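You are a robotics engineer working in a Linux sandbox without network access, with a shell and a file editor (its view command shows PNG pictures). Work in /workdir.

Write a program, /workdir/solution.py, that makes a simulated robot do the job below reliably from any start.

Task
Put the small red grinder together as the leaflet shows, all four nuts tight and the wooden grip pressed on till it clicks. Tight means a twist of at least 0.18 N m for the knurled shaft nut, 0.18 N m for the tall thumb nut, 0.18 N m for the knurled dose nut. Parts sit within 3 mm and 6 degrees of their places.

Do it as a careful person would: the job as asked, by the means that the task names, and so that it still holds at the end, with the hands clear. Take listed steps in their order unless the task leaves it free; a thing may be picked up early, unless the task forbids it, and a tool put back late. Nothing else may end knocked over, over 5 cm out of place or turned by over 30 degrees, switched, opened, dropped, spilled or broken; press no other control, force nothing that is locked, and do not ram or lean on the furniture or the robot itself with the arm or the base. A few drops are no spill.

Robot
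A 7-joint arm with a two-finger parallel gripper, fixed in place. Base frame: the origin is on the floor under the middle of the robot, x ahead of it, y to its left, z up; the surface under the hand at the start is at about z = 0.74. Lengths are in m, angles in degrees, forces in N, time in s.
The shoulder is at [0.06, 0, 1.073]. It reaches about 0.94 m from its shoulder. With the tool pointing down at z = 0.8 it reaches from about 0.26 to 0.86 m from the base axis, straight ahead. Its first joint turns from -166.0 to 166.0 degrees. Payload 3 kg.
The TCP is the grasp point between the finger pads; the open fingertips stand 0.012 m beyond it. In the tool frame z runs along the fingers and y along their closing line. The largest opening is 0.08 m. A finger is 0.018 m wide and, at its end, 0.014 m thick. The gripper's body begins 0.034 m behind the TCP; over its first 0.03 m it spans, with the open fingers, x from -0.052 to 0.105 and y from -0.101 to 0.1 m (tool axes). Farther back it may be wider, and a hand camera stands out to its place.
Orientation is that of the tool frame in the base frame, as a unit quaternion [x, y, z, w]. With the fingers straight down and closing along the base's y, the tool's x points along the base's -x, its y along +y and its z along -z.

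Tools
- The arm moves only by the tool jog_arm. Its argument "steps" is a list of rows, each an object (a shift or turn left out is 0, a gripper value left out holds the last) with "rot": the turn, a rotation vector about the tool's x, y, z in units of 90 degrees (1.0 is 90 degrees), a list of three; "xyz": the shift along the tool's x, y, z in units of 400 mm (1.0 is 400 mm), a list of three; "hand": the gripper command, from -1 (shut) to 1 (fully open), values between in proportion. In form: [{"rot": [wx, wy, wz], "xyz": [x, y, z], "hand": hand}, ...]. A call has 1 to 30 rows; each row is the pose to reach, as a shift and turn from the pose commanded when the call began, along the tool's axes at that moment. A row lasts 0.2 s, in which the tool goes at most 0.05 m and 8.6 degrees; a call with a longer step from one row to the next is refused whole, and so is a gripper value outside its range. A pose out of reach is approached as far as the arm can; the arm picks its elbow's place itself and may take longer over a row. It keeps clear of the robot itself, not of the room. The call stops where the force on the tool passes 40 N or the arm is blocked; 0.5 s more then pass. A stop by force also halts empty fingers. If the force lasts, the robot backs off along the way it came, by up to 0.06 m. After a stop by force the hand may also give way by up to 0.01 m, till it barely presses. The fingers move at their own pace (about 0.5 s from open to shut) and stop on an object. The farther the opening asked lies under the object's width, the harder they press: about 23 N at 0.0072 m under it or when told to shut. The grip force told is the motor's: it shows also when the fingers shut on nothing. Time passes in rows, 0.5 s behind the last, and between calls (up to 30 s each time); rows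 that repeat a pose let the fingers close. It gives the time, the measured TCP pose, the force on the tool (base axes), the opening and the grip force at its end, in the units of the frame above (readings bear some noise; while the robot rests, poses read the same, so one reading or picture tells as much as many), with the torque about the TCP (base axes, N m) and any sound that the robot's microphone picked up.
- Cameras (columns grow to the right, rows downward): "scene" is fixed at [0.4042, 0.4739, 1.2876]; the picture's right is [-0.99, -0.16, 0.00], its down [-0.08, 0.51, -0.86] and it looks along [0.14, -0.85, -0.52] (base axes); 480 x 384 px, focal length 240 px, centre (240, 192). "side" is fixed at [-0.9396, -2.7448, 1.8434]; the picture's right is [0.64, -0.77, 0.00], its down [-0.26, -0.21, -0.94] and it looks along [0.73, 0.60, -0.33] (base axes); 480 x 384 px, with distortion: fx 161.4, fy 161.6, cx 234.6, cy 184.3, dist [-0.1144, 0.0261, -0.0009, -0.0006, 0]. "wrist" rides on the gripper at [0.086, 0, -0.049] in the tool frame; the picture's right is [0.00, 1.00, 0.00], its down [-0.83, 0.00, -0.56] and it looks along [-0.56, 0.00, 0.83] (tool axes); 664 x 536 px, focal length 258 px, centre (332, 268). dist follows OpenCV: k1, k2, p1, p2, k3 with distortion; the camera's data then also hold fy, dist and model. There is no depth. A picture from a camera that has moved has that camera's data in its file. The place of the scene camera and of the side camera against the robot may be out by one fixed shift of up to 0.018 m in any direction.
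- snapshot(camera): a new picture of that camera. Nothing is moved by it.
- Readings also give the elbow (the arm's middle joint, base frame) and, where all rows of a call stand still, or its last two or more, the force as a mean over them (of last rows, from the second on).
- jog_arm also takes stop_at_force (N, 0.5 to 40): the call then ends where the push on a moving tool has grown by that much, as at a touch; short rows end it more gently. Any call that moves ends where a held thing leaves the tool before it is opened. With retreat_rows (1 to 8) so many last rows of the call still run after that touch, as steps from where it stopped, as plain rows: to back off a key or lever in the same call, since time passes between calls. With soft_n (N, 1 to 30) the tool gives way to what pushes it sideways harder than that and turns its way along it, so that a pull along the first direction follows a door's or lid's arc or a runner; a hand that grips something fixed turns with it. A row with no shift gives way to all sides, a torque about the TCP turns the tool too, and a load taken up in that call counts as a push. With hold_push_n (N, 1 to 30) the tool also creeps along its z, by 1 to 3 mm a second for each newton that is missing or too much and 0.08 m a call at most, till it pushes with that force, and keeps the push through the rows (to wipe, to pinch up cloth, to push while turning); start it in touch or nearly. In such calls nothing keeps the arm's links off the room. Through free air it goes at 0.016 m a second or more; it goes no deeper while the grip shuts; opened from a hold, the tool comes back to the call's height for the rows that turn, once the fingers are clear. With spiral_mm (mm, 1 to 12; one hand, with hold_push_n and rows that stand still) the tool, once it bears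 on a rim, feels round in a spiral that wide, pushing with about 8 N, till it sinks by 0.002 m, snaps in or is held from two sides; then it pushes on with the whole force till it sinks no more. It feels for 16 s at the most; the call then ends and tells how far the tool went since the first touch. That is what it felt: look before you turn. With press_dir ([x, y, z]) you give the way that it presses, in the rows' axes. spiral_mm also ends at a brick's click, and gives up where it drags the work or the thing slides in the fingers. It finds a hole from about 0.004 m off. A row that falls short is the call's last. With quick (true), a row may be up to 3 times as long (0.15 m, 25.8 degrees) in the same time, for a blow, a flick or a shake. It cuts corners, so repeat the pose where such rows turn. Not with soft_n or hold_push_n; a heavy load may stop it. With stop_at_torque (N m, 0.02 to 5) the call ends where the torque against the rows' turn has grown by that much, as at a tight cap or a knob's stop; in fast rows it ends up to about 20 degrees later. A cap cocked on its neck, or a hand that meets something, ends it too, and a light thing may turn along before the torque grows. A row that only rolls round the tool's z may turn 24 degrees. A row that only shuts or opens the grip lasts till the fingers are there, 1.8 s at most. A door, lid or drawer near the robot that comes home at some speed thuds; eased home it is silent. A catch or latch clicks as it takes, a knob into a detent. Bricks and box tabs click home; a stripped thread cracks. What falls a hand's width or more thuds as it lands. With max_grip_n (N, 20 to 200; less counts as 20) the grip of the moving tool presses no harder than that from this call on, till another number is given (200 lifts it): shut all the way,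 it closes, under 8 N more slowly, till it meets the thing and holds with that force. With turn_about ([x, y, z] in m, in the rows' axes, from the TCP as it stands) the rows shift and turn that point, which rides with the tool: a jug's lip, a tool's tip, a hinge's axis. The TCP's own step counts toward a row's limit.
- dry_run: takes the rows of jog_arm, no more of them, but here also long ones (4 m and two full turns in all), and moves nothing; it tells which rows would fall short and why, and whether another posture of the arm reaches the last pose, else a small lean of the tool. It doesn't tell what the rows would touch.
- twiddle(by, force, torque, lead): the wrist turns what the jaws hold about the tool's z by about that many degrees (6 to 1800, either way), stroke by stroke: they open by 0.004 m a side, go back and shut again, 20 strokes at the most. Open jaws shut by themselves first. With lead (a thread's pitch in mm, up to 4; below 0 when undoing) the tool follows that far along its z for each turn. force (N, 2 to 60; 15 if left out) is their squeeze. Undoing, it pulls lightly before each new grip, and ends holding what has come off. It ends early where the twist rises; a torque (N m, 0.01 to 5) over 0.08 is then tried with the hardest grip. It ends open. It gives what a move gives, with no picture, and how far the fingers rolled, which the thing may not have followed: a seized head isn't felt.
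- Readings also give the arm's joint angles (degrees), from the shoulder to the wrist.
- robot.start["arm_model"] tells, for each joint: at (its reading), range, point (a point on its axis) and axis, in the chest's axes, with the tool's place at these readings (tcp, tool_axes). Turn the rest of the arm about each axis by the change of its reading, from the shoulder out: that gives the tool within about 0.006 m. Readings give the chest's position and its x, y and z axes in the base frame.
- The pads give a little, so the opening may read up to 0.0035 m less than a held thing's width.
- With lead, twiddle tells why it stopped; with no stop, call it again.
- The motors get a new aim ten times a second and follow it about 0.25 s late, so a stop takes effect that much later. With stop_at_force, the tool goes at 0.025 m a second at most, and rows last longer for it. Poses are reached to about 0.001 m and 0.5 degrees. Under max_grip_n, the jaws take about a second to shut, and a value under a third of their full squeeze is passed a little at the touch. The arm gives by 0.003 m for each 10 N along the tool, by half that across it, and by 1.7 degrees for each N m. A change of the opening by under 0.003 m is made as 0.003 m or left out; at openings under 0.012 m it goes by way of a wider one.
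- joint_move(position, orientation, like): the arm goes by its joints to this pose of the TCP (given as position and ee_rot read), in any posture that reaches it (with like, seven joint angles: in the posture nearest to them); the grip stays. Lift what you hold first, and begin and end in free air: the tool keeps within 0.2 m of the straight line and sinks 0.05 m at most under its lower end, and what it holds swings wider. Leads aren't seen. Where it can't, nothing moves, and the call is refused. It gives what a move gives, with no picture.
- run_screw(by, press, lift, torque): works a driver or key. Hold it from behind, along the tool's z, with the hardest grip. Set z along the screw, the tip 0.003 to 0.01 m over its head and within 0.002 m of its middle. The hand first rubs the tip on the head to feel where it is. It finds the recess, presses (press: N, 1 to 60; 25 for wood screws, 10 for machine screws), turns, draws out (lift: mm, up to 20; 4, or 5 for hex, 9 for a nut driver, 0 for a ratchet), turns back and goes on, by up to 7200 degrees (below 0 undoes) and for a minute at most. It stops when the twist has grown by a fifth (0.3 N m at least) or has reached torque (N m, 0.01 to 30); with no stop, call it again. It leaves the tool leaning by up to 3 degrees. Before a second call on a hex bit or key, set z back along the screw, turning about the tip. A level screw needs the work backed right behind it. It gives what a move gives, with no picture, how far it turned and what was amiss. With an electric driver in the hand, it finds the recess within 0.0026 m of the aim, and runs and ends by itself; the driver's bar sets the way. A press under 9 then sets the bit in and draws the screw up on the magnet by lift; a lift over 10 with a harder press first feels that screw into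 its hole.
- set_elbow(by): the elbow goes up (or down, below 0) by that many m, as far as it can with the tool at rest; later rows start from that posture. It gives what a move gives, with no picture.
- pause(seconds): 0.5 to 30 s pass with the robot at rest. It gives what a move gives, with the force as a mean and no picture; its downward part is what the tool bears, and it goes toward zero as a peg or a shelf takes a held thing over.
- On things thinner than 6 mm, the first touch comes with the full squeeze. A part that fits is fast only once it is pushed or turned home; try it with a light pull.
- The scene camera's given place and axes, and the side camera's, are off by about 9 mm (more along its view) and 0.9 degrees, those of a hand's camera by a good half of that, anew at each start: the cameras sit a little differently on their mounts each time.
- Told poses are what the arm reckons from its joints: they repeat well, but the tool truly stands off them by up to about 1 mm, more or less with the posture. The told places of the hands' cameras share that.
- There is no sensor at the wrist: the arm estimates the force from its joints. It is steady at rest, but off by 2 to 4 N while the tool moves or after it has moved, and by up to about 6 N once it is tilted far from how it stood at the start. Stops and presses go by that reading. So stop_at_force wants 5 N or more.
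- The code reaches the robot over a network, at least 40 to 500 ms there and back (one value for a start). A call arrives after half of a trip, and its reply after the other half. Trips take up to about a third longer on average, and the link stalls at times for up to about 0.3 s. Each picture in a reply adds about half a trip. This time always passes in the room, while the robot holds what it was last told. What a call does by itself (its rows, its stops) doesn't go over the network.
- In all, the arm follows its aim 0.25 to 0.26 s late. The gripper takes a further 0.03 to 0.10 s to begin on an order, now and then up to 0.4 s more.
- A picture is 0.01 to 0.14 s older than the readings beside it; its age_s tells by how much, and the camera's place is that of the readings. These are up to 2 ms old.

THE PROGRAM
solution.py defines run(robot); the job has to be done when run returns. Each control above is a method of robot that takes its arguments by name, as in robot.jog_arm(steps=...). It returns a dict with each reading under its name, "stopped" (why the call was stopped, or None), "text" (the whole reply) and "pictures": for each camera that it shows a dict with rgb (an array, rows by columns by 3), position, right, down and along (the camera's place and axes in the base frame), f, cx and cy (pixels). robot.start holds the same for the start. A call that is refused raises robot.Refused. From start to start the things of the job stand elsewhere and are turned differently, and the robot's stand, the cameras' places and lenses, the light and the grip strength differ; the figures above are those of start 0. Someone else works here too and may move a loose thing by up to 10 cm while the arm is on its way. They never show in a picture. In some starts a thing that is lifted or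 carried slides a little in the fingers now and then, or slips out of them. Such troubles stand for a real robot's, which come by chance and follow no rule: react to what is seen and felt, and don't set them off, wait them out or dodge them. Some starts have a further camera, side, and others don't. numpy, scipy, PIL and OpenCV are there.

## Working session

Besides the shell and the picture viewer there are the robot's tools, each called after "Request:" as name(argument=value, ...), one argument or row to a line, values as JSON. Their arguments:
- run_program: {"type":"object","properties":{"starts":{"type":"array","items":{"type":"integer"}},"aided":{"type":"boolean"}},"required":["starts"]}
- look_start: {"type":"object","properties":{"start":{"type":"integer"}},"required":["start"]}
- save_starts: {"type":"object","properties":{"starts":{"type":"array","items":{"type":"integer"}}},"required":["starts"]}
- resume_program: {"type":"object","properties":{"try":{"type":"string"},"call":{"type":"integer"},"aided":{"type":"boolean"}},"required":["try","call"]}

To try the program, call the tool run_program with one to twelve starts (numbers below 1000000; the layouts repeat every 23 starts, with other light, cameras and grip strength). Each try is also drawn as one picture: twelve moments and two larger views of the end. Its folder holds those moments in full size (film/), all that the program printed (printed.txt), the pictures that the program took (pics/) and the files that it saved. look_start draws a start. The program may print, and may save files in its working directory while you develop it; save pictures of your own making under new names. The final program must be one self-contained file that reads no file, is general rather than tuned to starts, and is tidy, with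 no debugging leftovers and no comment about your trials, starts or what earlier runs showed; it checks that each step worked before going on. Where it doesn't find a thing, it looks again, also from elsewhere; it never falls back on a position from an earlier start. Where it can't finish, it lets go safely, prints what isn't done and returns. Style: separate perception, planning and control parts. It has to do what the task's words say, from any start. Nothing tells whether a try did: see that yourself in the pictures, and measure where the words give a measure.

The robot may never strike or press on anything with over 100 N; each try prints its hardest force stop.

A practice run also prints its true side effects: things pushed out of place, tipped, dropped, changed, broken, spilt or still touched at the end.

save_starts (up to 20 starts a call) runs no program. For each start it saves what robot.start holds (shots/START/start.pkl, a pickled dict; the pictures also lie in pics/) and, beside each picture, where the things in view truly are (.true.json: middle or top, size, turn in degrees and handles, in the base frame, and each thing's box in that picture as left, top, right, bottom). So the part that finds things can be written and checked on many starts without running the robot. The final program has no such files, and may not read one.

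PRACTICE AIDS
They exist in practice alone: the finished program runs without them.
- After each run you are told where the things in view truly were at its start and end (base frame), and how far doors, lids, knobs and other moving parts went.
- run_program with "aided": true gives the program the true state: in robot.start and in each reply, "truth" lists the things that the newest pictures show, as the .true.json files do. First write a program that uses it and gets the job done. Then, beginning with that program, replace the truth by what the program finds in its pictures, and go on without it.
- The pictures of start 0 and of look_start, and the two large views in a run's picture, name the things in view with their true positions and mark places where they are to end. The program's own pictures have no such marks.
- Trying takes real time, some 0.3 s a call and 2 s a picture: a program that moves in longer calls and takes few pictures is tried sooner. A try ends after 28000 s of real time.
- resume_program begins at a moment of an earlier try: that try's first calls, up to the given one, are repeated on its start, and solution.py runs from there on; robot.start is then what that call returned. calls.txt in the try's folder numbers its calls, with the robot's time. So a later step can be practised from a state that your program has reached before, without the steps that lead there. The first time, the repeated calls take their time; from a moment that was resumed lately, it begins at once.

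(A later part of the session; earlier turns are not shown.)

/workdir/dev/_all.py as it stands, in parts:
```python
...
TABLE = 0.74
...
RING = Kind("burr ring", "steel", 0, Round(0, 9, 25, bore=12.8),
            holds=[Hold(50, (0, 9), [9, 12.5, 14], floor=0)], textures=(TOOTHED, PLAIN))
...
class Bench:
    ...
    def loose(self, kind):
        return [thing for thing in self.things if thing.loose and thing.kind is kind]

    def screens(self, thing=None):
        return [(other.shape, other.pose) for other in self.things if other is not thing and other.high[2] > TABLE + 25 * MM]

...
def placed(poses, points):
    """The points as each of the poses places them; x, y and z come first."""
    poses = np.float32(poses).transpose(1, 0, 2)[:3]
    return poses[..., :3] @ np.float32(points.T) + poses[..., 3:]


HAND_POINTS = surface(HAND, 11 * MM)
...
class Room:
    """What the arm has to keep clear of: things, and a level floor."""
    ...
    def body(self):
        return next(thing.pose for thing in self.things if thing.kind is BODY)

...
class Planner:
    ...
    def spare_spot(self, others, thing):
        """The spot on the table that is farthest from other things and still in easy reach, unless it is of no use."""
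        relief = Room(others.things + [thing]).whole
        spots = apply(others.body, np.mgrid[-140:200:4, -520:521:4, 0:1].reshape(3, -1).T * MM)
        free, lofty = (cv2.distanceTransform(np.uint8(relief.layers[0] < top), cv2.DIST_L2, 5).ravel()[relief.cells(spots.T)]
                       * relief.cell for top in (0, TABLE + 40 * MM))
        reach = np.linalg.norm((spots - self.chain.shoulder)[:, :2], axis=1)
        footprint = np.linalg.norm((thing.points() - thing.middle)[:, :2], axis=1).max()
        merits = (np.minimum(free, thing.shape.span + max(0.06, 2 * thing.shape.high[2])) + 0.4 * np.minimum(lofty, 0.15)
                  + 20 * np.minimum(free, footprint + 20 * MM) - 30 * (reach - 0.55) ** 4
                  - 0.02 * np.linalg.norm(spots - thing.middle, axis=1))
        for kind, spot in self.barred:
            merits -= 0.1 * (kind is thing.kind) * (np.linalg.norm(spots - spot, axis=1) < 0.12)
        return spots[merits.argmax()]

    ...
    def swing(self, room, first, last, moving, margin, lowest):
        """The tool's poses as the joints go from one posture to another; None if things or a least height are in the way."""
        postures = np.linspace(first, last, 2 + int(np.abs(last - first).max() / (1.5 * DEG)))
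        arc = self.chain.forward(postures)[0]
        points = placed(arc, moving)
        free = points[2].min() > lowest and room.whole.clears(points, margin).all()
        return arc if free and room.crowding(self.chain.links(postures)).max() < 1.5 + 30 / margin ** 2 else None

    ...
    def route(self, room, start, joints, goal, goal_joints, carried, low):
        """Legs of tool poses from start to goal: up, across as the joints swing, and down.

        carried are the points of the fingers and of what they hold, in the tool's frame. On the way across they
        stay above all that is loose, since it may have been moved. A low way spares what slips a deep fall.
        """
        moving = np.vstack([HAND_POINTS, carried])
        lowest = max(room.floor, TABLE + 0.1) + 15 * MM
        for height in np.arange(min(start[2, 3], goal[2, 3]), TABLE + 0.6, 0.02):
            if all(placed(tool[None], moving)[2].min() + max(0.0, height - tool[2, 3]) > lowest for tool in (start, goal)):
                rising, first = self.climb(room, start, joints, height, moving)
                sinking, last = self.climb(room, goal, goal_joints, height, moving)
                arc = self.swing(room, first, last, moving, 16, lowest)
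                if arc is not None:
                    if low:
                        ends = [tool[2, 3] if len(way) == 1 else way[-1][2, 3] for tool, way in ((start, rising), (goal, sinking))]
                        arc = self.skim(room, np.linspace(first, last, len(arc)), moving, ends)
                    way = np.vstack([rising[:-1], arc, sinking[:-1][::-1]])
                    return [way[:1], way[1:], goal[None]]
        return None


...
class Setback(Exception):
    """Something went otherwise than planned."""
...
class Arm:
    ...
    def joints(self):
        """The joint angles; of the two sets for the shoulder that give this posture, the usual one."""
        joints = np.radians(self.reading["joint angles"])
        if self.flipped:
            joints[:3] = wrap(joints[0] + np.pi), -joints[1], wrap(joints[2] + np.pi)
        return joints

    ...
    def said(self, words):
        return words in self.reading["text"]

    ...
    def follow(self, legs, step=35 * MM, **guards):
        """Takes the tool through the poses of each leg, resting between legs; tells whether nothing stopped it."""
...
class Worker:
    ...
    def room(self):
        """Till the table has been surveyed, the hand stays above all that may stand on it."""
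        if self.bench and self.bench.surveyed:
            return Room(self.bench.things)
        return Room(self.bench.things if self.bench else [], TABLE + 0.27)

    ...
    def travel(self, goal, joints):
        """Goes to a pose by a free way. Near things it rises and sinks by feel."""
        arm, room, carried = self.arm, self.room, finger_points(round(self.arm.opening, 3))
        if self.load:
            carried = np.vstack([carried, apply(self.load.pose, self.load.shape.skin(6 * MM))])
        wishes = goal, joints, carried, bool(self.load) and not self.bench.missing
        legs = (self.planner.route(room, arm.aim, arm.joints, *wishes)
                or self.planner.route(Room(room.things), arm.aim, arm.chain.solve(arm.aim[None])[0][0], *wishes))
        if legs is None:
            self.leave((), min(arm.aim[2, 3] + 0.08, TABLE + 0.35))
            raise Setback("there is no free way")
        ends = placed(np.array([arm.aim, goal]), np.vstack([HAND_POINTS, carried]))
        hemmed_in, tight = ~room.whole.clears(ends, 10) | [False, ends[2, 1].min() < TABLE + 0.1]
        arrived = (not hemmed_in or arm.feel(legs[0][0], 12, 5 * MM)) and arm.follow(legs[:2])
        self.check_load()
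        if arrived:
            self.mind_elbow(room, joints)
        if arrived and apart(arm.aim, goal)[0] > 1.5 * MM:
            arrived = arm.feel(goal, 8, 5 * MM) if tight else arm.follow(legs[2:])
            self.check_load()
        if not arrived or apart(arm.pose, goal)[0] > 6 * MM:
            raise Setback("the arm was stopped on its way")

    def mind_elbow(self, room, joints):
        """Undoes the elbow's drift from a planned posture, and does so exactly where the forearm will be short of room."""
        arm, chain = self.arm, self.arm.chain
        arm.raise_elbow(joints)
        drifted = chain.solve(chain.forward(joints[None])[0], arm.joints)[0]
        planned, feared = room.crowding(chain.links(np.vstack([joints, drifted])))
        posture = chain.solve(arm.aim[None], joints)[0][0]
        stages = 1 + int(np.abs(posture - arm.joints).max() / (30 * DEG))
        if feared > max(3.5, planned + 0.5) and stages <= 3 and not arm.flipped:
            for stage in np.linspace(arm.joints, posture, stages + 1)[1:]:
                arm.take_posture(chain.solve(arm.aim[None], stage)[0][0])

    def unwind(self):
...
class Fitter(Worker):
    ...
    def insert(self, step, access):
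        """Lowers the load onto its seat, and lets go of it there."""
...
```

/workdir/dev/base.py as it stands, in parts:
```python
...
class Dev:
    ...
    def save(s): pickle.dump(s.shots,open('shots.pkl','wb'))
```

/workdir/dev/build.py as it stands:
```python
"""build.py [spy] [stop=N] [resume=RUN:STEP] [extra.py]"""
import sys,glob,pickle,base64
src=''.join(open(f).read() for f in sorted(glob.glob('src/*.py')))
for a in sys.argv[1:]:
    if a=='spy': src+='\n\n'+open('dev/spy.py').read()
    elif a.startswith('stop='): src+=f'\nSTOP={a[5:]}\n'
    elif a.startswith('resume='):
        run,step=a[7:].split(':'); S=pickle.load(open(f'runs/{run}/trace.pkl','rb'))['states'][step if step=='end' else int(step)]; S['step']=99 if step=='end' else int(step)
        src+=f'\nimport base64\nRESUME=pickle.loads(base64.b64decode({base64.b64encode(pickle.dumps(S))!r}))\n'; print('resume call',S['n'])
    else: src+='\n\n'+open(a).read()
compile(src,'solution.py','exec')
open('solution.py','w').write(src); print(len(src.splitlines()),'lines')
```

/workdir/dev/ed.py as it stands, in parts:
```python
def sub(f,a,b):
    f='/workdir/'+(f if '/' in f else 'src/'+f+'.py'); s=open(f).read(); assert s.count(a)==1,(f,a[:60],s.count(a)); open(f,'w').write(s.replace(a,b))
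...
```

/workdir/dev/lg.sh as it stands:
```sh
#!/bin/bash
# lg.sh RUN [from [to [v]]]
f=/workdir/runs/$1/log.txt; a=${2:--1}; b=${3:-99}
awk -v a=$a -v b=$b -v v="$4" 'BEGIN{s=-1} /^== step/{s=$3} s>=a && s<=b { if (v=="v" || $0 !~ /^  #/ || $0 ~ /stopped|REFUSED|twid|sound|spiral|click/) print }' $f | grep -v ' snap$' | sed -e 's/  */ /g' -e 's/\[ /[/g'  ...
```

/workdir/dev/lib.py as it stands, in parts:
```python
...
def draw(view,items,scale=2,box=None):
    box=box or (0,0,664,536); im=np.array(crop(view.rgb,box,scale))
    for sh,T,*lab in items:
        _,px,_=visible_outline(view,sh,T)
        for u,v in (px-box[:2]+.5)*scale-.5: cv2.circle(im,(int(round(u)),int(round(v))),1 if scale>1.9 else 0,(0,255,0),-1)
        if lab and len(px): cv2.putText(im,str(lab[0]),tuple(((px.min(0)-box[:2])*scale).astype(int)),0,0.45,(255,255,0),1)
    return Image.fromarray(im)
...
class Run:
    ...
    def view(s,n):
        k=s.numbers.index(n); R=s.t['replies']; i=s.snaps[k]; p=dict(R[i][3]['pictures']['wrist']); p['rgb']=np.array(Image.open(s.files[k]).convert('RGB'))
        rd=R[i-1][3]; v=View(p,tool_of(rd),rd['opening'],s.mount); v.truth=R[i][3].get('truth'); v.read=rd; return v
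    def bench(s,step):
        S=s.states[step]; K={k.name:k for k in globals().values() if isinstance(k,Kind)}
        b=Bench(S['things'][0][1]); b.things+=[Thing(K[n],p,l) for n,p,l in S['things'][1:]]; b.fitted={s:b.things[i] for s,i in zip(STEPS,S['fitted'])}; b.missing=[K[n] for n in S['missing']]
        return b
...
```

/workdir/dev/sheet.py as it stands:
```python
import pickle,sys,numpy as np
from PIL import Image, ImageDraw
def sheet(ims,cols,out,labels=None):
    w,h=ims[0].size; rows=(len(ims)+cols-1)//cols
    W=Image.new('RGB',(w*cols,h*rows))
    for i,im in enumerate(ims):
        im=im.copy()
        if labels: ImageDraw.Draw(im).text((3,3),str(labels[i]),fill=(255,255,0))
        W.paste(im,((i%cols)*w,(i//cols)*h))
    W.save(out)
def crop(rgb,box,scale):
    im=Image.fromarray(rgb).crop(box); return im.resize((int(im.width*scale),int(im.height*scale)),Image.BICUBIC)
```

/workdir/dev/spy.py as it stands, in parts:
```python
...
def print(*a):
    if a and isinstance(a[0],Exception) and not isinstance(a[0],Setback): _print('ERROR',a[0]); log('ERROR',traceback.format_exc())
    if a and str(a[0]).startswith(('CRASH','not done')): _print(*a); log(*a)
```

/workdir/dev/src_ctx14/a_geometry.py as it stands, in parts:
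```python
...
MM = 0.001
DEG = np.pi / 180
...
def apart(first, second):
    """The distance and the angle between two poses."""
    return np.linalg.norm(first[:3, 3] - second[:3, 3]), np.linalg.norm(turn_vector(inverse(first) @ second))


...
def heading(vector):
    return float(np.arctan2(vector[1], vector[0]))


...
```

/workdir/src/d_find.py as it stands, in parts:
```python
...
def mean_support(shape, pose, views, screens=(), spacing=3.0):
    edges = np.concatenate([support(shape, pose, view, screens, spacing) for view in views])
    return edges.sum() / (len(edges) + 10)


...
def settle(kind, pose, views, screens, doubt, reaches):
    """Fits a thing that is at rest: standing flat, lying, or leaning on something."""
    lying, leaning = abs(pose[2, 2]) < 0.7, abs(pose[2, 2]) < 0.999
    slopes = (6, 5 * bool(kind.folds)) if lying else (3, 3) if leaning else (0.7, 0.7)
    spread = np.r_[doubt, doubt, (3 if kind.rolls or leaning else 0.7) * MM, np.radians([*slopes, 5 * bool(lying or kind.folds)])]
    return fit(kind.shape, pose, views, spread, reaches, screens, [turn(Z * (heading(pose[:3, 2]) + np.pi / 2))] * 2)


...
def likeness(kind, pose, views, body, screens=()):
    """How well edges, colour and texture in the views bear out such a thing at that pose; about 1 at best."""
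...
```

```bash
cd /workdir && cp -r src dev/src_ctx15 && cat dev/ed.py dev/x_on.py && python3 - <<'E'
import sys; sys.path.insert(0,'dev')
from ed import sub
sub('h_hand','''        ends = placed(np.array([arm.aim, goal]), np.vstack([HAND_POINTS, carried]))
''','''        moving = np.vstack([HAND_POINTS, carried])
        ends = placed(np.array([arm.aim, goal]), moving)
''')
sub('h_hand','''        if not arrived or apart(arm.pose, goal)[0] > 6 * MM:
            raise Setback("the arm was stopped on its way")
''','''        if not arrived or apart(arm.pose, goal)[0] > 6 * MM:
            if arm.said("near the robot's body"):
                self.back_off(room, moving)
            raise Setback("the arm was stopped on its way")

    def back_off(self, room, moving):
        """If the mast on the robot's left has blocked the elbow, swings away from it and does not go so far again."""
        arm, chain = self.arm, self.arm.chain
        bearing = heading(arm.reading["elbow"] - chain.shoulder)
        if bearing > 90 * DEG and arm.joints[1] > 0:
            arc = self.planner.swing(Room(room.things), arm.joints, arm.joints - 12 * DEG * np.eye(7)[0], moving, 4, TABLE)
            chain.high[0] = min(chain.high[0], bearing) - 3 * DEG
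            if arc is not None:
                arm.follow([arc], 5 * MM, stop_at_force=12)
''')
sub('f_plan','''        reach = np.linalg.norm((spots - self.chain.shoulder)[:, :2], axis=1)
''','''        reach = np.linalg.norm((spots - self.chain.shoulder)[:, :2], axis=1)
        behind = np.maximum(0, self.chain.shoulder[0] - spots[:, 0])
''')
sub('f_plan','''                  + 20 * np.minimum(free, footprint + 20 * MM) - 30 * (reach - 0.55) ** 4
''','''                  + 20 * np.minimum(free, footprint + 20 * MM) - 30 * (reach - 0.55) ** 4 - 8 * behind ** 3
''')
E
grep -n "def heading" -A4 src/a_geometry.py; cat dev/t_plan.py | head -40
```

```text
def sub(f,a,b):
    f='/workdir/'+(f if '/' in f else 'src/'+f+'.py'); s=open(f).read(); assert s.count(a)==1,(f,a[:60],s.count(a)); open(f,'w').write(s.replace(a,b))
def cut(f,a,z,b):
    """replace from a up to (not including) z; z=None: to the end"""
    f='/workdir/'+(f if '/' in f else 'src/'+f+'.py'); s=open(f).read(); assert s.count(a)==1,(f,a[:60],s.count(a)); i=s.index(a); j=len(s) if z is None else s.index(z,i+1); open(f,'w').write(s[:i]+b+s[j:])
def experiment(F):
    F.explore=lambda:True; F.fetch_early=lambda:True; F.take_stock=lambda:True; fit0=F.fit
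    F.home|=set(F.bench.fitted)
    F.fit=lambda step:fit0(step) if step not in F.bench.fitted else True
    [print('not done',s.kind.name) for s in F.assemble()[:1]]
78:def heading(vector):
79-    return float(np.arctan2(vector[1], vector[0]))
80-
81-
82-def tilt(pose):
from t_comp import *
def desc(a,body):
    T=a.thing.pose@a.grasp; L=inverse(body)@T
    return f"c{a.cost:.1f} lean{np.degrees(np.arccos(-T[2,2])):.0f} o{(a.opening-a.width)*500:.0f}{'B' if a.open_way else ''}{'S' if a.held_way else ''}"
for k in map(int,sys.argv[1:] if __name__=="__main__" else []):
    d=pickle.load(open(f'runs/007_start{k}/shots.pkl','rb')); body=d['body']; F=found(k); P=Planner(Chain(d['start'])); out=[]
    for t in F:
        t.loose=bool(t.kind.holds)
    T0=time.time()
    for i,step in enumerate(STEPS):
        for th in F:
            if th.kind is step.kind and P.walled_in(Room(F),th,STEPS[:i],body):
                mv=P.aside(Room(F),th,fitting_grasps(th.kind)); out.append(f"early {th.kind.name}(aside): {mv and desc(mv.pick,body)} {time.time()-T0:.0f}s")
                if mv: th.move(th.kind.settled(mv.place.thing.pose))
    for step in STEPS:
        for n in range(4):
            t0=time.time(); th=next(t for t in F if t.kind is step.kind and t.loose)
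            mv,direct=P.transfer(Room(F),th,step,body)
            if mv is None: out.append(f"{step.kind.name}: NONE {time.time()-t0:.0f}s"); direct=True
            else: out.append(f"{mv.pick.thing.kind.name}{'' if direct else '(aside)'}: {mv.cost:.1f} [{desc(mv.pick,body)}|{desc(mv.place,body)} dz{(mv.place.thing.pose[2,3]-step.landing(body)[2,3])*1000*direct:.0f}] {time.time()-t0:.0f}s")
            if len(sys.argv)==2: print(out[-1],flush=True)
            if direct: th.move(body@step.seat); th.loose=False; break
            p=mv.place.thing; min(F,key=lambda t:np.linalg.norm(t.middle-mv.pick.thing.middle)).move(p.kind.settled(p.pose))
    if len(sys.argv)>2: print(k,f'{time.time()-T0:.0f}s',*[o for o in out if 'NONE' in o or 'aside' in o or float(o.split(': ')[1].split()[0])>9],sep='\n  ',flush=True)
```

```bash
cd /workdir && python3 dev/build.py spy resume=033_start163:end dev/x_on.py; tail -3 runs/033_start163/calls.txt | cut -c1-200; tail -5 runs/033_start163/log.txt | cut -c1-200; sed -n 1,200p dev/spy.py | grep -n "RESUME" -A12 | head -60
```

```text
resume call 698
3039 lines
696 1544.8 s jog_arm
697 1545.8 s jog_arm
698 1546.9 s jog_arm
RESULT 1 burr ring False
  #698 jog_[15] t1547 [ 204.6 -499.7  311.2] l66 F[-1.  -0.6  0.3] o62.8 g0 q[109  50  24  61 -73 113 -47] stopped in row 1: the arm was blocked (arm near the robot's body); the commanded pose is now 
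 SETBACK the arm was stopped on its way
ABORT
hardest [9]
90:    S=globals().get('RESUME'); spy=Spy(robot,S['n'] if S else 0)
91-    FIRST=S['first'] if S else {k:v for k,v in robot.start.items() if k!='pictures'}
92-    try:
93-        if S:
94-            spy.start=dict(FIRST,pictures=robot.start.get('pictures') or {'wrist':dict(f=258,cx=332,cy=268,rgb=np.zeros((536,664,3)),right=X,down=Y,along=Z,position=Z)}); F=Fitter(spy); _restore(F,S); spy.pause(seconds=0.5); F.arm.reading=REPLIES[-1][3]
95-            if 'experiment' in globals(): experiment(F)
96-            else:
97-                F.explore=lambda:True; F.fetch_early=lambda:True; F.take_stock=lambda:True; fit0=F.fit; F.fit=lambda step:fit0(step) if STEPS.index(step)>=S['step'] else True
98-                [print('not done',s.kind.name) for s in F.assemble()[:1]]
99-        else:
100-            F=Fitter(spy); [print('not done',s.kind.name) for s in F.assemble()[:1]]
101-    except SystemExit: pass
102-    except Exception: log(traceback.format_exc()); print('CRASH',traceback.format_exc()[-200:])
```

Request:
resume_program(
  try="033_start163",
  call=698,
  aided=true,
)

```text
start 163: the program ran to its end; ended at 1963 s after 198 calls; force stops 0; side effects: none; picture: runs/034_start163/film.png
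truly, at the start (base frame, m): burr carrier middle [0.465, 0.543, 0.747], turned -65.0 degrees; burr ring middle [0.179, 0.741, 0.744], turned 167.0 degrees; burr housing middle [0.066, 0.78, 0.765], turned 52.0 degrees; amber hopper middle [0.333, 0.612, 0.789], turned -111.0 degrees; finger guard middle [0.211, 0.531, 0.778], turned 122.0 degrees; large hopper lid middle [0.551, 0.386, 0.755], turned 54.0 degrees; doser star middle [0.413, 0.324, 0.75], turned -8.0 degrees; dose plate middle [0.503, 0.222, 0.747], turned 162.0 degrees; doser sweeper middle [0.562, 0.177, 0.746], turned 44.0 degrees; doser glass middle [0.638, 0.259, 0.779], turned -113.0 degrees; small doser lid middle [0.629, 0.051, 0.755], turned 68.0 degrees; grounds tray middle [0.345, 0.152, 0.748], turned -127.0 degrees; knurled shaft nut middle [0.16, 0.586, 0.747], turned 160.0 degrees; tall thumb nut middle [0.282, 0.707, 0.753], turned -1.0 degrees; tall thumb nut middle [0.103, 0.497, 0.759], turned 63.0 degrees; knurled dose nut middle [0.143, 0.329, 0.749], turned 5.0 degrees
truly, at the end (base frame, m): burr carrier middle [0.357, 0.458, 0.892], turned -164.0 degrees; burr ring middle [-0.127, 0.68, 0.765], turned 90.0 degrees; coil spring middle [0.11, 0.554, 0.751], turned -53.0 degrees; coil spring middle [0.039, 0.564, 0.751], turned 145.0 degrees; burr housing middle [0.066, 0.78, 0.765], turned 52.0 degrees; amber hopper middle [0.479, 0.057, 0.789], turned 85.0 degrees; finger guard middle [0.211, 0.531, 0.778], turned 122.0 degrees; large hopper lid middle [0.551, 0.386, 0.755], turned 54.0 degrees; doser star middle [0.413, 0.324, 0.75], turned -8.0 degrees; dose plate middle [0.503, 0.222, 0.747], turned 162.0 degrees; doser sweeper middle [0.562, 0.177, 0.746], turned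 44.0 degrees; doser glass middle [0.638, 0.259, 0.779], turned -113.0 degrees; small doser lid middle [0.629, 0.051, 0.755], turned 68.0 degrees; grounds tray middle [0.345, 0.152, 0.748], turned -127.0 degrees; knurled shaft nut middle [0.16, 0.586, 0.747], turned 160.0 degrees; tall thumb nut middle [0.282, 0.707, 0.753], turned -1.0 degrees
```

```bash
cd /workdir && cat runs/034_start163/printed.txt | head -20; W=200 dev/lg.sh 034_start163 | head -60
```

```text
== step 1 burr ring (call 699) 87MB
 search 0.5 1s found [] missing ['burr ring']
 suspects burr ring 7s ['[184 -501 24]t90', '[105 34 54]t31', '[86 34 54]t31']
 match s0.62 (array([183.8, -500.7, 25.]), 't90', 'TRUTH off[-0. -0.4 0.] tilt90 yaw135')
 search 0.3 0s found [] missing []
 plan 2s burr ring direct 15.8 [c3.5 lean52 w50 o63 t91 at[183.5 -500.7 25.] q[125 68 -12 61 -37 76 -39]] -> [c11.7 lean40 w50 o59 t0 at[0. 0. 165.5] q[42 20 5 118 41 64 -134]]
 confirm burr ring False s0.21 n1 d[0. 0. 0.] r[0. 0. 0.] TRUTH off[0.3 -0.4 -0.] tilt90 yaw135
 SETBACK the burr ring is not where it was
 plan 1s burr ring direct 15.7 [c3.4 lean51 w50 o63 t90 at[183.6 -500.4 24.8] q[125 67 -12 63 -38 75 -39]] -> [c11.7 lean40 w50 o59 t0 at[0. 0. 165.5] q[42 20 5 118 41 64 -134]]
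 confirm burr ring False s0.17 n1 d[0. 0. 0.] r[0. 0. 0.] TRUTH off[0.2 -0.6 0.2] tilt90 yaw135
 SETBACK the burr ring is not where it was
 plan 1s burr ring direct 15.7 [c3.4 lean51 w50 o63 t90 at[183.7 -500.4 25.] q[125 68 -12 63 -38 75 -39]] -> [c11.7 lean40 w50 o59 t0 at[0. 0. 165.5] q[42 20 5 118 41 64 -134]]
 confirm burr ring False s0.19 n1 d[0. 0. 0.] r[0. 0. 0.] TRUTH off[0.1 -0.6 0.] tilt90 yaw135
 SETBACK the burr ring is not where it was
 plan 1s burr ring direct 15.7 [c3.4 lean51 w50 o63 t90 at[183.7 -500.5 25.] q[125 67 -12 63 -38 74 -39]] -> [c11.7 lean40 w50 o59 t0 at[0. 0. 165.5] q[42 20 5 118 41 64 -134]]
 confirm burr ring False s0.18 n1 d[0. 0. 0.] r[0. 0. 0.] TRUTH off[0.1 -0.5 0.] tilt90 yaw135
 SETBACK the burr ring is not where it was
 plan 1s burr ring direct 15.8 [c3.4 lean51 w50 o63 t91 at[183.9 -500.3 25.1] q[125 67 -12 64 -38 74 -39]] -> [c11.7 lean40 w50 o59 t0 at[0. 0. 165.5] q[42 20 5 118 41 64 -134]]
 confirm burr ring False s0.18 n1 d[0. 0. 0.] r[0. 0. 0.] TRUTH off[-0.1 -0.7 -0.1] tilt90 yaw135
 SETBACK the burr ring is not where it was
 plan 1s burr ring direct 15.7 [c3.4 lean51 w50 o63 t90 at[183.9 -500.5 24.9] q[125 67 -12 63 -38 75 -39]] -> [c11.7 lean40 w50 o59 t0 at[0. 0. 165.5] q[42 20 5 118 41 64 -134]]
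 confirm burr ring False s0.16 n1 d[0. 0. 0.] r[0. 0. 0.] TRUTH off[-0.1 -0.5 0.1] tilt90 yaw135
 SETBACK the burr ring is not where it was
 plan 1s burr ring direct 15.8 [c3.5 lean51 w50 o63 t91 at[183.7 -500.6 24.7] q[125 67 -12 63 -38 75 -39]] -> [c11.7 lean40 w50 o59 t0 at[0. 0. 165.5] q[42 20 5 118 41 64 -134]]
 confirm burr ring False s0.19 n1 d[0. 0. 0.] r[0. 0. 0.] TRUTH off[0. -0.4 0.3] tilt90 yaw135
 SETBACK the burr ring is not where it was
 plan 2s burr ring direct 15.8 [c3.4 lean51 w50 o63 t91 at[183.7 -500.7 25.1] q[125 67 -12 63 -38 75 -39]] -> [c11.7 lean40 w50 o59 t0 at[0. 0. 165.5] q[42 20 5 118 41 64 -134]]
 confirm burr ring False s0.18 n1 d[0. 0. 0.] r[0. 0. 0.] TRUTH off[0.1 -0.4 -0.1] tilt90 yaw135
 SETBACK the burr ring is not where it was
 plan 1s burr ring direct 15.7 [c3.4 lean51 w50 o63 t90 at[183.6 -500.5 24.8] q[125 68 -12 62 -37 75 -39]] -> [c11.7 lean40 w50 o59 t0 at[0. 0. 165.5] q[42 20 5 118 41 64 -134]]
 confirm burr ring False s0.20 n1 d[0. 0. 0.] r[0. 0. 0.] TRUTH off[0.2 -0.5 0.2] tilt90 yaw135
 SETBACK the burr ring is not where it was
 plan 1s burr ring direct 15.7 [c3.4 lean51 w50 o63 t90 at[183.5 -500.8 24.9] q[125 67 -12 63 -38 74 -39]] -> [c11.7 lean40 w50 o59 t0 at[0. 0. 165.5] q[42 20 5 118 41 64 -134]]
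 confirm burr ring False s0.18 n1 d[0. 0. 0.] r[0. 0. 0.] TRUTH off[0.3 -0.2 0.1] tilt90 yaw135
 SETBACK the burr ring is not where it was
 plan 2s burr ring direct 15.8 [c3.4 lean51 w50 o63 t91 at[183.7 -500.5 24.8] q[125 67 -12 63 -38 74 -39]] -> [c11.7 lean40 w50 o59 t0 at[0. 0. 165.5] q[42 20 5 118 41 64 -134]]
 confirm burr ring False s0.17 n1 d[0. 0. 0.] r[0. 0. 0.] TRUTH off[0. -0.5 0.2] tilt90 yaw135
 SETBACK the burr ring is not where it was
 plan 1s burr ring direct 15.7 [c3.4 lean51 w50 o63 t90 at[183.6 -500.5 24.9] q[125 67 -12 63 -38 74 -39]] -> [c11.7 lean40 w50 o59 t0 at[0. 0. 165.5] q[42 20 5 118 41 64 -134]]
 confirm burr ring False s0.19 n1 d[0. 0. 0.] r[0. 0. 0.] TRUTH off[0.2 -0.5 0.1] tilt90 yaw135
 SETBACK the burr ring is not where it was
 plan 1s burr ring direct 15.8 [c3.4 lean51 w50 o63 t91 at[183.8 -500.6 25.] q[125 68 -12 63 -38 75 -39]] -> [c11.7 lean40 w50 o59 t0 at[0. 0. 165.5] q[42 20 5 118 41 64 -134]]
 confirm burr ring False s0.18 n1 d[0. 0. 0.] r[0. 0. 0.] TRUTH off[-0. -0.4 0.] tilt90 yaw135
 SETBACK the burr ring is not where it was
ABORT
hardest [9]
```

```bash
cd /workdir && grep -n "confirm" -B3 runs/034_start163/log.txt | head -5 | cut -c1-160; head -12 runs/034_start163/log.txt | sed -e 's/  */ /g' | cut -c1-220; cat src/d_know.py
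```

```text
41-  #749 jog_[24] t1641 [ 192.5 -509.1  174.6] l52 F[-1.6  0.  -1.2] o62.8 g0 q[112  52  10  68 -54  89 -39]
42-  #750 jog_[17, 8] t1645 [ 192.5 -509.3   94.5] l52 F[-1.1 -1.   0.5] o62.8 g0 q[112  60   9  66 -55  85 -35]
43-  #752 snap
44: confirm burr ring False s0.21 n1 d[0. 0. 0.] r[0. 0. 0.] TRUTH off[ 0.3 -0.4 -0. ] tilt90 yaw135
--
== step 1 burr ring (call 699) 87MB
 #700 jog_[9] t1551 [ 166.3 -411.9 222.4] l12 F[ 0. -0.6 0.7] o62.8 g0 q[ 68 32 41 97 -33 69 -39]
 #701 set_[0.02] t1552 [ 166.3 -412.1 221.7] l12 F[0.8 1.1 0.4] o62.8 g0 q[ 80 28 26 98 -24 66 -44]
 #703 snap
 #704 jog_[7] t1556 [ 179.7 -184.2 221.9] l12 F[-0.5 -0.8 -0.4] o62.8 g0 q[ 68 -2 20 138 -11 52 -44]
 #706 snap
 #707 jog_[9] t1560 [177.6 -6.2 225.4] l24 F[-0.7 0.7 0.7] o62.8 g0 q[ 55 -8 11 141 -5 69 -11]
 #709 snap
 #710 jog_[7] t1564 [173.5 222.4 225. ] l24 F[0.8 1. 0.6] o62.8 g0 q[ 36 -7 -6 141 -5 70 -7]
 #712 snap
 #713 jog_[9] t1568 [207. 481.7 222.3] l12 F[-1.4 -0.6 1.4] o62.8 g0 q[ 21 -1 -22 138 -19 42 -87]
 #715 snap


class Group:
    """Things that are fitted to the pictures as one, given in the frame of the first."""

    def __init__(self, things):
        self.members = [(thing.shape, inverse(things[0].pose) @ thing.pose) for thing in things]
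        self.middle = apply(inverse(things[0].pose), things[-1].middle)

    def outline(self, eye, step):
        found = []
        for member in self.members:
            shape, pose = member
            points, ways = shape.outline(apply(inverse(pose), eye), step)
            points = apply(pose, points)
            seen = ~screened(points, eye, [other for other in self.members if other is not member])
            found.append((points[seen], ways[seen] @ pose[:3, :3].T))
        return tuple(map(np.vstack, zip(*found)))


class Imprint:
    """The edges that one picture shows of a thing, which are followed more surely than those of its drawing."""

    def __init__(self, kind, pose, view):
        shape, back = kind.shape, inverse(pose) @ view.camera
        self.middle, self.span = shape.middle, shape.span
        found = [(*visible_outline(view, shape, pose, spacing=2), 2.5, 0.4)]
        if kind is not GLASS:
            skin = shape.skin(max(shape.span / 24, 0.7 * MM))
            points = apply(inverse(back), skin[~shape.hides(skin, back[:3, 3])])
            pixels = view.pixels(points)
            grain = sample(view.grain, pixels)
            marks = np.flatnonzero(view.shows(pixels) & (np.linalg.norm(grain, axis=1) > 0.7))
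            marks = marks[::1 + len(marks) // 400]
            normals = level(np.arctan2(grain[marks, 1], grain[marks, 0]) / 2)[:2].T
            found.append((points[marks], pixels[marks], normals, 1.0, 0.75))
        edges = []
        for points, pixels, normals, reach, least in found:
            shifts = edge_offsets(view, pixels, normals, reach)[0][:, None] * normals
            shown = (sample(view.grain, pixels + shifts) * doubled(normals)).sum(axis=1) > least
            points[:, :2] += shifts * points[:, 2:] / view.focal
            edges.append((apply(back, points[shown]), (normals[shown, ::-1] * [1, -1]) @ back[:3, :2].T))
        self.edges = tuple(map(np.vstack, zip(*edges)))

    def outline(self, eye, step):
        return self.edges


class Load(Thing):
    """A thing in the fingers, with its pose in the tool's frame. It is first seen just as it has been gripped."""

    def __init__(self, kind, pose, view):
        super().__init__(kind, pose)
        self.opening = view.opening
        self.spins = bool(kind.folds) and self.opening > 8 * MM
        views = [view.from_tool()]
        ray = unit((self.middle - views[0].camera[:3, 3]) * [1, 0, 1])
        spread = np.r_[0.15 * MM, 0.4 * MM, MM, 0.2 * DEG, 0.2 * DEG, 2 * DEG * self.spins]
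        self.move(fit(self.shape, self.spun(self.shape, views), views, spread, (4, 3, 2.5, 2),
                      axes=(np.array([ray, Y, np.cross(ray, Y)]).T, pose[:3, :3])))
        self.imprint = Imprint(kind, self.pose, views[0])

    def spun(self, shape, views):
        """Its pose, turned about its own axis as far as the views show."""
        spins = np.arange(-18, 19, 1.5) * DEG if self.spins else np.zeros(1)
        poses = np.array([self.pose @ frame(rotation=turn(Z * spin)) for spin in spins])
        return poses[np.argmax(sweep(shape, poses, views, 0.8 * MM, eye=views[0].camera[:3, 3]) - np.abs(spins) / 10)]

    def track(self, view):
        """Follows it if it has slid along the pads or turned between them; gives how well it shows."""
        views, pad = [view.from_tool()], frame(PAD_MIDDLE * Z)
        slides = np.array(list(itertools.product(np.arange(-6, 7, 1.5) * MM, np.arange(-10, 11) * MM, np.arange(-30, 31, 3) * DEG)))
        slid = np.array([pad @ frame((x, 0, z), turn(Y * swing)) for x, z, swing in slides]) @ inverse(pad) @ self.pose
        scores = sweep(self.imprint, slid, views, 0.8 * MM) - np.abs(slides) @ [10, 3, 0.2]
        spread = np.r_[MM, 0.3 * MM, 1.5 * MM, 0.5 * DEG, 1.5 * DEG, (2 if self.spins else 0.5) * DEG]
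        best = mean_support(self.imprint, self.pose, views) + 0.08, self.pose
        for guess in (self.pose, self.spun(self.imprint, views), slid[scores.argmax()]):
            pose = fit(self.imprint, guess, views, spread, (2.5, 2, 1.5, 1.5), axes=(np.eye(3), np.c_[X, Y, guess[:3, 2]]))
            sideways = abs((apply(pose, self.shape.middle) - self.middle)[0])
            best = max(best, (mean_support(self.imprint, pose, views) - 20 * sideways, pose), key=lambda entry: entry[0])
        self.move(best[1])
        return best[0]


class Bench:
    """What is known of the things on the table."""

    def __init__(self, body):
        self.body = Thing(BODY, body)
        self.things = [self.body]
        self.surveyed = False
        self.fitted = {}
        self.missing = list(INVENTORY)
        self.fallen = set()
        self.clue = None
        self.doubtful = []
        self.decoys = []

    def loose(self, kind):
        return [thing for thing in self.things if thing.loose and thing.kind is kind]

    def screens(self, thing=None):
        return [(other.shape, other.pose) for other in self.things if other is not thing and other.high[2] > TABLE + 25 * MM]

    def calibrate(self, views):
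        """Finds how the camera sits on the hand, and with that the grinder's pose, from views all round it."""
        pose, mount = frame(np.r_[self.body.pose[:2, 3], TABLE], self.body.pose[:3, :3]), views[0].mount
        guesses = np.vstack([neighbours(shifted(pose, lift * Z), 4 * MM, 8, np.radians([-3, 0, 3]))
                             for lift in np.arange(-20, 21, 4) * MM])
        seen = np.array([guesses[sweep(BODY.shape, guesses, [view], 4 * MM, eye=view.camera[:3, 3]).argmax()] for view in views])
        slopes = np.array([np.c_[X, Y, -view.camera[:3, :3]] for view in views])
        offsets, trust = seen[:, :3, 3] - pose[:3, 3], np.ones(len(views))
        for _ in range(8):
            weighted = np.vstack(slopes * trust[:, None, None]).T
            shifts = np.linalg.solve(weighted @ np.vstack(slopes) + 0.02 * np.eye(5), weighted @ offsets.ravel())
            trust = 1 / (1 + np.sum((slopes @ shifts - offsets) ** 2, axis=1) / (5 * MM) ** 2)
        self.body.move(shifted(pose, np.r_[shifts[:2], 0]))
        mount.error = mount.error @ frame(shifts[2:])
        self.adjust(views, 8)
        return mean_support(BODY.shape, self.body.pose, views)

    def adjust(self, views, reach):
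        """Refines the mount and the grinder's pose, which may be off by so many pixels. Views from afar fix their turns."""
        for reaches in (np.geomspace(reach, 2, 5), (4, 3, 2, 1.5, 1.2)):
            self.body.move(fit(BODY.shape, self.body.pose, views, np.r_[5 * MM, 5 * MM, 0, 0, 0, 2 * DEG], reaches,
                               mount_spread=np.r_[[4 * MM] * 3, [0.5 * DEG] * 3]))

    def search(self, views, least, about=None):
        """Looks for the missing things that have not fallen, all over the table or about a point."""
        low, high = TOP_LOW, TOP_HIGH
        if about is not None:
            middle = apply(inverse(self.body.pose), about)[:2]
            low, high = np.clip([middle - 0.2, middle + 0.2], TOP_LOW, TOP_HIGH)
        search = Search(self.body.pose, views, low, high)
        for kind in sorted((kind for kind in self.missing if kind not in self.fallen), key=INVENTORY.index):
            known = self.things + [decoy for decoy in self.decoys if decoy.kind is kind and least < 0.5]
            score, pose = search.find(kind, known)
            if score >= least:
                self.add(kind, pose)
                self.doubtful += self.things[-1:] * bool(score < 0.5 and kind.holds)

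    def add(self, kind, pose):
        self.missing.remove(kind)
        self.things.append(max(Thing(kind, pose).versions(), key=lambda version: version.pose[2, 2]))
        self.things[-1].loose = bool(kind.holds)

    def drop(self, thing):
        """Notes that a thing has fallen from its pose, so that it may be anywhere and any way up."""
        self.things = [other for other in self.things if other is not thing]
        self.missing.append(thing.kind)
        self.fallen.add(thing.kind)
        self.clue = thing.middle

    def lose(self, thing):
        self.things.remove(thing)
        self.missing.append(thing.kind)
        self.decoys.append(thing)

    def confirm(self, thing, views):
        """Measures a loose thing anew; tells whether it is there, or None if the views do not show its place."""
        screens, points = self.screens(thing), thing.points() + 3 * MM * Z
        views = [view for view in views if np.mean(view.shows(view.project(points))
                                                   & ~screened(points, view.camera[:3, 3], screens)) > 0.6]
        if not views:
            return None
        if thing.low[2] > TABLE + 14 * MM and BODY.shape.distance(apply(inverse(self.body.pose), thing.middle)) < 0.12:
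            there = self.inspect(thing, views, 0)
        else:
            pose = settle(thing.kind, thing.pose, views, screens, 2 * MM, (5, 4, 3, 2, 1.5))
            there = bool(likeness(thing.kind, pose, views, self.body.pose, screens) >= 0.3
                         or mean_support(thing.shape, pose, views, screens) > 0.55)
            thing.move(pose if there else thing.pose)
        if there and thing.kind is HOUSING:
            thing.move(facing(thing.pose, views, screens))
        return there

    def review(self, views, about):
        """Checks the loose things near a point and follows those that have moved; tells whether none has."""
        near = [thing for thing in self.things if thing.loose and np.linalg.norm(thing.middle - about) < 0.16 + thing.shape.span]
        gone = [thing for thing in near if self.confirm(thing, views) is False]
        for thing in near:
            if thing in gone:
                self.lose(thing)
            else:
                for better in (best_spin, best_lie):
                    thing.move(better(thing.kind, thing.pose, views, self.screens(thing)))
        if gone:
            self.search(views, 0.5, about)
            self.clue = about
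        return not gone

    def sighted_body(self, views, screens):
        """The grinder's pose as these views show it, which takes up the arm's small errors in this posture."""
        return fit(Group([self.body, *self.fitted.values()]), self.body.pose, views, np.r_[[MM] * 3, [0.15 * DEG] * 3],
                   (4, 3, 2, 1.5), screens)

    def inspect(self, part, views, rise):
        """Measures a part that should be on the grinder, or up to so far above; tells whether it shows there."""
        kind = part.kind
        seen = self.sighted_body(views, [(part.shape, part.pose)]) @ inverse(self.body.pose)
        screens = [(thing.shape, seen @ thing.pose) for thing in (self.body, *self.fitted.values())
                   if thing.kind is not GLASS and thing is not part]
        spread = np.r_[1.5 * MM, 1.5 * MM, 1.5 * MM, 2 * DEG, 2 * DEG, 4 * DEG * bool(kind.folds)]
        found = []
        for lift in np.arange(0, rise + 5 * MM, 5 * MM):
            pose = fit(part.shape, shifted(seen @ part.pose, lift * Z), views, spread, (6, 5, 4, 3, 2, 1.5), screens)
            if kind in SPINNERS:
                pose = fit(part.shape, best_spin(kind, pose, views, screens), views, spread, (3, 2, 1.5), screens)
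            found.append((mean_support(part.shape, pose, views, screens), pose))
            if found[-1][0] > 0.5:
                break
        score, pose = max(found, key=lambda entry: entry[0])
        part.move(inverse(seen) @ pose)
        return bool(score > 0.33)
```

```bash
cd /workdir && cat dev/lib.py
```

```text
import sys,glob,pickle,time,json,os
sys.path[:0]=['dev']
_src=''.join(open(f).read() for f in sorted(glob.glob('src/*.py')))
if open('dev/_all.py').read()!=_src: open(f'/tmp/_all{os.getpid()}','w').write(_src); os.system(f'cp /tmp/_all{os.getpid()} dev/_t{os.getpid()}; mv dev/_t{os.getpid()} dev/_all.py')
from _all import *
from sheet import *
np.set_printoptions(precision=3,suppress=True,linewidth=160)
def tool_of(r): return frame(r['position'],Rotation.from_quat(r['ee_rot']).as_matrix())
def draw(view,items,scale=2,box=None):
    box=box or (0,0,664,536); im=np.array(crop(view.rgb,box,scale))
    for sh,T,*lab in items:
        _,px,_=visible_outline(view,sh,T)
        for u,v in (px-box[:2]+.5)*scale-.5: cv2.circle(im,(int(round(u)),int(round(v))),1 if scale>1.9 else 0,(0,255,0),-1)
        if lab and len(px): cv2.putText(im,str(lab[0]),tuple(((px.min(0)-box[:2])*scale).astype(int)),0,0.45,(255,255,0),1)
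    return Image.fromarray(im)
def load(k,run='007'):
    d=pickle.load(open(f'runs/{run}_start{k}/shots.pkl','rb')); m=Mount(); vs=[]
    for p in d['shots']:
        v=View(p,tool_of(p['read']),p['read']['opening'],m); v.tag=p['tag']; v.truth=p.get('truth'); v.read=p['read']; vs.append(v)
    m.error=d['error']; return d,vs
class Run:
    def __init__(s,run):
        s.run=run; s.t=pickle.load(open(f'runs/{run}/trace.pkl','rb')); s.states=s.t['states']
        st=s.states[min(k for k in s.states if k!='end')] if len(s.states)>1 else s.states['end']
        s.mount=Mount(); s.mount.samples,s.mount.told,s.mount.error=st['mount']; s.body=st['things'][0][1]
        R=s.t['replies']; s.snaps=[i for i,r in enumerate(R) if r[1]=='snapshot']; s.files=sorted(glob.glob(f'runs/{run}/pics/*_wrist.png'),key=lambda f:int(os.path.basename(f).split('_')[0]))[-len(s.snaps):]
        s.numbers=[R[i][0] for i in s.snaps]
    def view(s,n):
        k=s.numbers.index(n); R=s.t['replies']; i=s.snaps[k]; p=dict(R[i][3]['pictures']['wrist']); p['rgb']=np.array(Image.open(s.files[k]).convert('RGB'))
        rd=R[i-1][3]; v=View(p,tool_of(rd),rd['opening'],s.mount); v.truth=R[i][3].get('truth'); v.read=rd; return v
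    def bench(s,step):
        S=s.states[step]; K={k.name:k for k in globals().values() if isinstance(k,Kind)}
        b=Bench(S['things'][0][1]); b.things+=[Thing(K[n],p,l) for n,p,l in S['things'][1:]]; b.fitted={s:b.things[i] for s,i in zip(STEPS,S['fitted'])}; b.missing=[K[n] for n in S['missing']]
        return b
    def chain(s): return Chain(s.t['first'])
def around(v,p,half=45):
    u=v.project(np.array([p]))[0].astype(int); return (u[0]-half,u[1]-half,u[0]+half,u[1]+half)
```

```bash
cd /workdir && grep -n "def likeness" -A32 src/d_find.py; python3 - <<'E'
import sys; sys.path.insert(0,'dev')
from lib import *
r=Run('034_start163'); v=r.view(752); b=r.bench('end'); t=b.loose(RING)[0] if b.loose(RING) else None
print(t and t.pose)
draw(v,[(t.shape,t.pose)],1.5).save('v/a.png')
print(likeness(RING,t.pose,[v],b.body.pose,b.screens(t)), mean_support(t.shape,t.pose,[v],b.screens(t)))
p=settle(RING,t.pose,[v],b.screens(t),2*MM,(5,4,3,2,1.5)); print(apart(p,t.pose), likeness(RING,p,[v],b.body.pose,b.screens(t)), mean_support(t.shape,p,[v],b.screens(t)))
E
grep -h "confirm .* False" runs/0[23]*/log.txt | sed -e 's/  */ /g' | cut -c1-150 | awk '{k=$2 $3; if (c[k]++<4) print}'
```

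```text
263:def likeness(kind, pose, views, body, screens=()):
264-    """How well edges, colour and texture in the views bear out such a thing at that pose; about 1 at best."""
265-    points, edges, inside, outside, texture = Thing(kind, pose).points(), [], [], [], []
266-    for view in views:
267-        edges.append(support(kind.shape, pose, view, screens))
268-        tint = view.tint(kind.tint, body) / np.float32(255)
269-        silhouette = view.paint(np.zeros_like(view.clear), kind.shape, pose)
270-        eye = view.camera[:3, 3]
271-        ahead = points + 4 * MM * unit(eye - points)
272-        free = view.uncovered([screen for screen in screens if screened(ahead, eye, [screen]).mean() > 0.35]) > 0
273-        inside.append(tint[(silhouette > 0) & free])
274-        outside.append(tint[(cv2.dilate(silhouette, np.ones((7, 7))) > silhouette) & free])
275-        lines = np.zeros_like(silhouette)
276-        lines[tuple(np.round(visible_outline(view, kind.shape, pose, (), 1.0)[1]).astype(int).T[::-1])] = 1
277-        texture.append(np.linalg.norm(view.grain[(silhouette > cv2.dilate(lines, np.ones((3, 3)))) & free], axis=1))
278-    edge, inside, outside, texture = (np.concatenate(values).sum() / (len(np.concatenate(values)) + 5)
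279-                                      for values in (edges, inside, outside, texture))
280-    score = edge * (1 + 0.5 * (inside - outside)) * min(1.0, inside / 0.45)
281-    return score * np.interp(texture, *kind.textures[int(pose[2, 2] < 0)])
[[ 0.009  0.001 -1.    -0.122]
 [ 0.    -1.    -0.001  0.68 ]
 [-1.    -0.    -0.009  0.765]
 [ 0.     0.     0.     1.   ]]
0.4496361258559352 0.4025328774478574
(np.float64(0.003531138332695844), np.float64(0.025166083849607772)) 0.21242945591327125 0.5502552555426163
 confirm doser glass False s-0.01 n1 d[0. 0. 0.] r[0. 0. 0.] 
 confirm doser glass False s0.01 n2 d[0. 0. 0.] r[0. 0. 0.] 
 confirm wooden grip False s0.23 n2 d[0. 0. 0.] r[0. 0. 0.] 
 confirm thumb nut False s0.18 n2 d[0. 0. 0.] r[0. 0. 0.] 
 confirm thumb nut False s-0.00 n1 d[0. 0. 0.] r[0. 0. 0.] 
 confirm thumb nut False s-0.00 n2 d[0. 0. 0.] r[0. 0. 0.] 
 confirm grounds tray False s-0.02 n1 d[0. 0. 0.] r[0. 0. 0.] TRUTH off[43.3 25.7 0.9] tilt0 yaw-4
 confirm grounds tray False s0.06 n2 d[0. 0. 0.] r[0. 0. 0.] TRUTH off[43.3 25.7 0.9] tilt0 yaw-4
 confirm burr housing False s0.00 n1 d[0. 0. 0.] r[0. 0. 0.] 
 confirm burr housing False s0.00 n2 d[0. 0. 0.] r[0. 0. 0.] 
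 confirm doser star False s-0.02 n1 d[0. 0. 0.] r[0. 0. 0.] 
 confirm doser star False s0.01 n2 d[0. 0. 0.] r[0. 0. 0.] 
 confirm shaft nut False s0.00 n1 d[0. 0. 0.] r[0. 0. 0.] 
 confirm shaft nut False s0.00 n2 d[0. 0. 0.] r[0. 0. 0.] 
 confirm spring False s0.00 n1 d[0. 0. 0.] r[0. 0. 0.] 
 confirm spring False s-0.00 n2 d[0. 0. 0.] r[0. 0. 0.] 
 confirm wooden grip False s0.01 n2 d[0. 0. 0.] r[0. 0. 0.] 
 confirm large lid False s0.02 n1 d[0. 0. 0.] r[0. 0. 0.] 
 confirm large lid False s0.01 n2 d[0. 0. 0.] r[0. 0. 0.] 
 confirm large lid False s0.25 n2 d[0. 0. 0.] r[0. 0. 0.] TRUTH off[-0.7 -0.2 0.1] tilt0 yaw104
 confirm thumb nut False s0.30 n2 d[0. 0. 0.] r[0. 0. 0.] 
 confirm spring False s0.00 n1 d[0. 0. 0.] r[0. 0. 0.] 
 confirm spring False s-0.00 n2 d[0. 0. 0.] r[0. 0. 0.] 
 confirm wooden grip False s0.18 n2 d[0. 0. 0.] r[0. 0. 0.] TRUTH off[ 2.5 5.4 -1.2] tilt84 yaw-12
 confirm burr ring False s0.16 n2 d[0. 0. 0.] r[0. 0. 0.] 
 confirm wooden grip False s0.00 n2 d[0. 0. 0.] r[0. 0. 0.] 
 confirm dose nut False s0.00 n1 d[0. 0. 0.] r[0. 0. 0.] 
 confirm dose nut False s0.00 n2 d[0. 0. 0.] r[0. 0. 0.] 
 confirm hopper False s0.08 n2 d[0. 0. 0.] r[0. 0. 0.] 
 confirm burr ring False s-0.00 n1 d[0. 0. 0.] r[0. 0. 0.] 
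 confirm burr ring False s-0.00 n2 d[0. 0. 0.] r[0. 0. 0.] 
 confirm burr ring False s0.00 n1 d[0. 0. 0.] r[0. 0. 0.] 
 confirm hopper False s0.06 n1 d[0. 0. 0.] r[0. 0. 0.] 
 confirm hopper False s0.13 n2 d[0. 0. 0.] r[0. 0. 0.] 
 confirm burr housing False s0.00 n1 d[0. 0. 0.] r[0. 0. 0.] 
 confirm burr housing False s0.00 n2 d[0. 0. 0.] r[0. 0. 0.] 
 confirm small lid False s0.01 n2 d[0. 0. 0.] r[0. 0. 0.] 
 confirm dose nut False s0.20 n2 d[0. 0. 0.] r[0. 0. 0.] 
 confirm hopper False s-0.01 n2 d[0. 0. 0.] r[0. 0. 0.] TRUTH off[-25.7 -42.3 -0.9] tilt0 yaw-58
 confirm large lid False s-0.05 n2 d[0. 0. 0.] r[0. 0. 0.] TRUTH off[-2.7 59.8 0.2] tilt0 yaw167
 confirm doser glass False s-0.01 n1 d[0. 0. 0.] r[0. 0. 0.] 
 confirm doser glass False s0.01 n2 d[0. 0. 0.] r[0. 0. 0.] 
```

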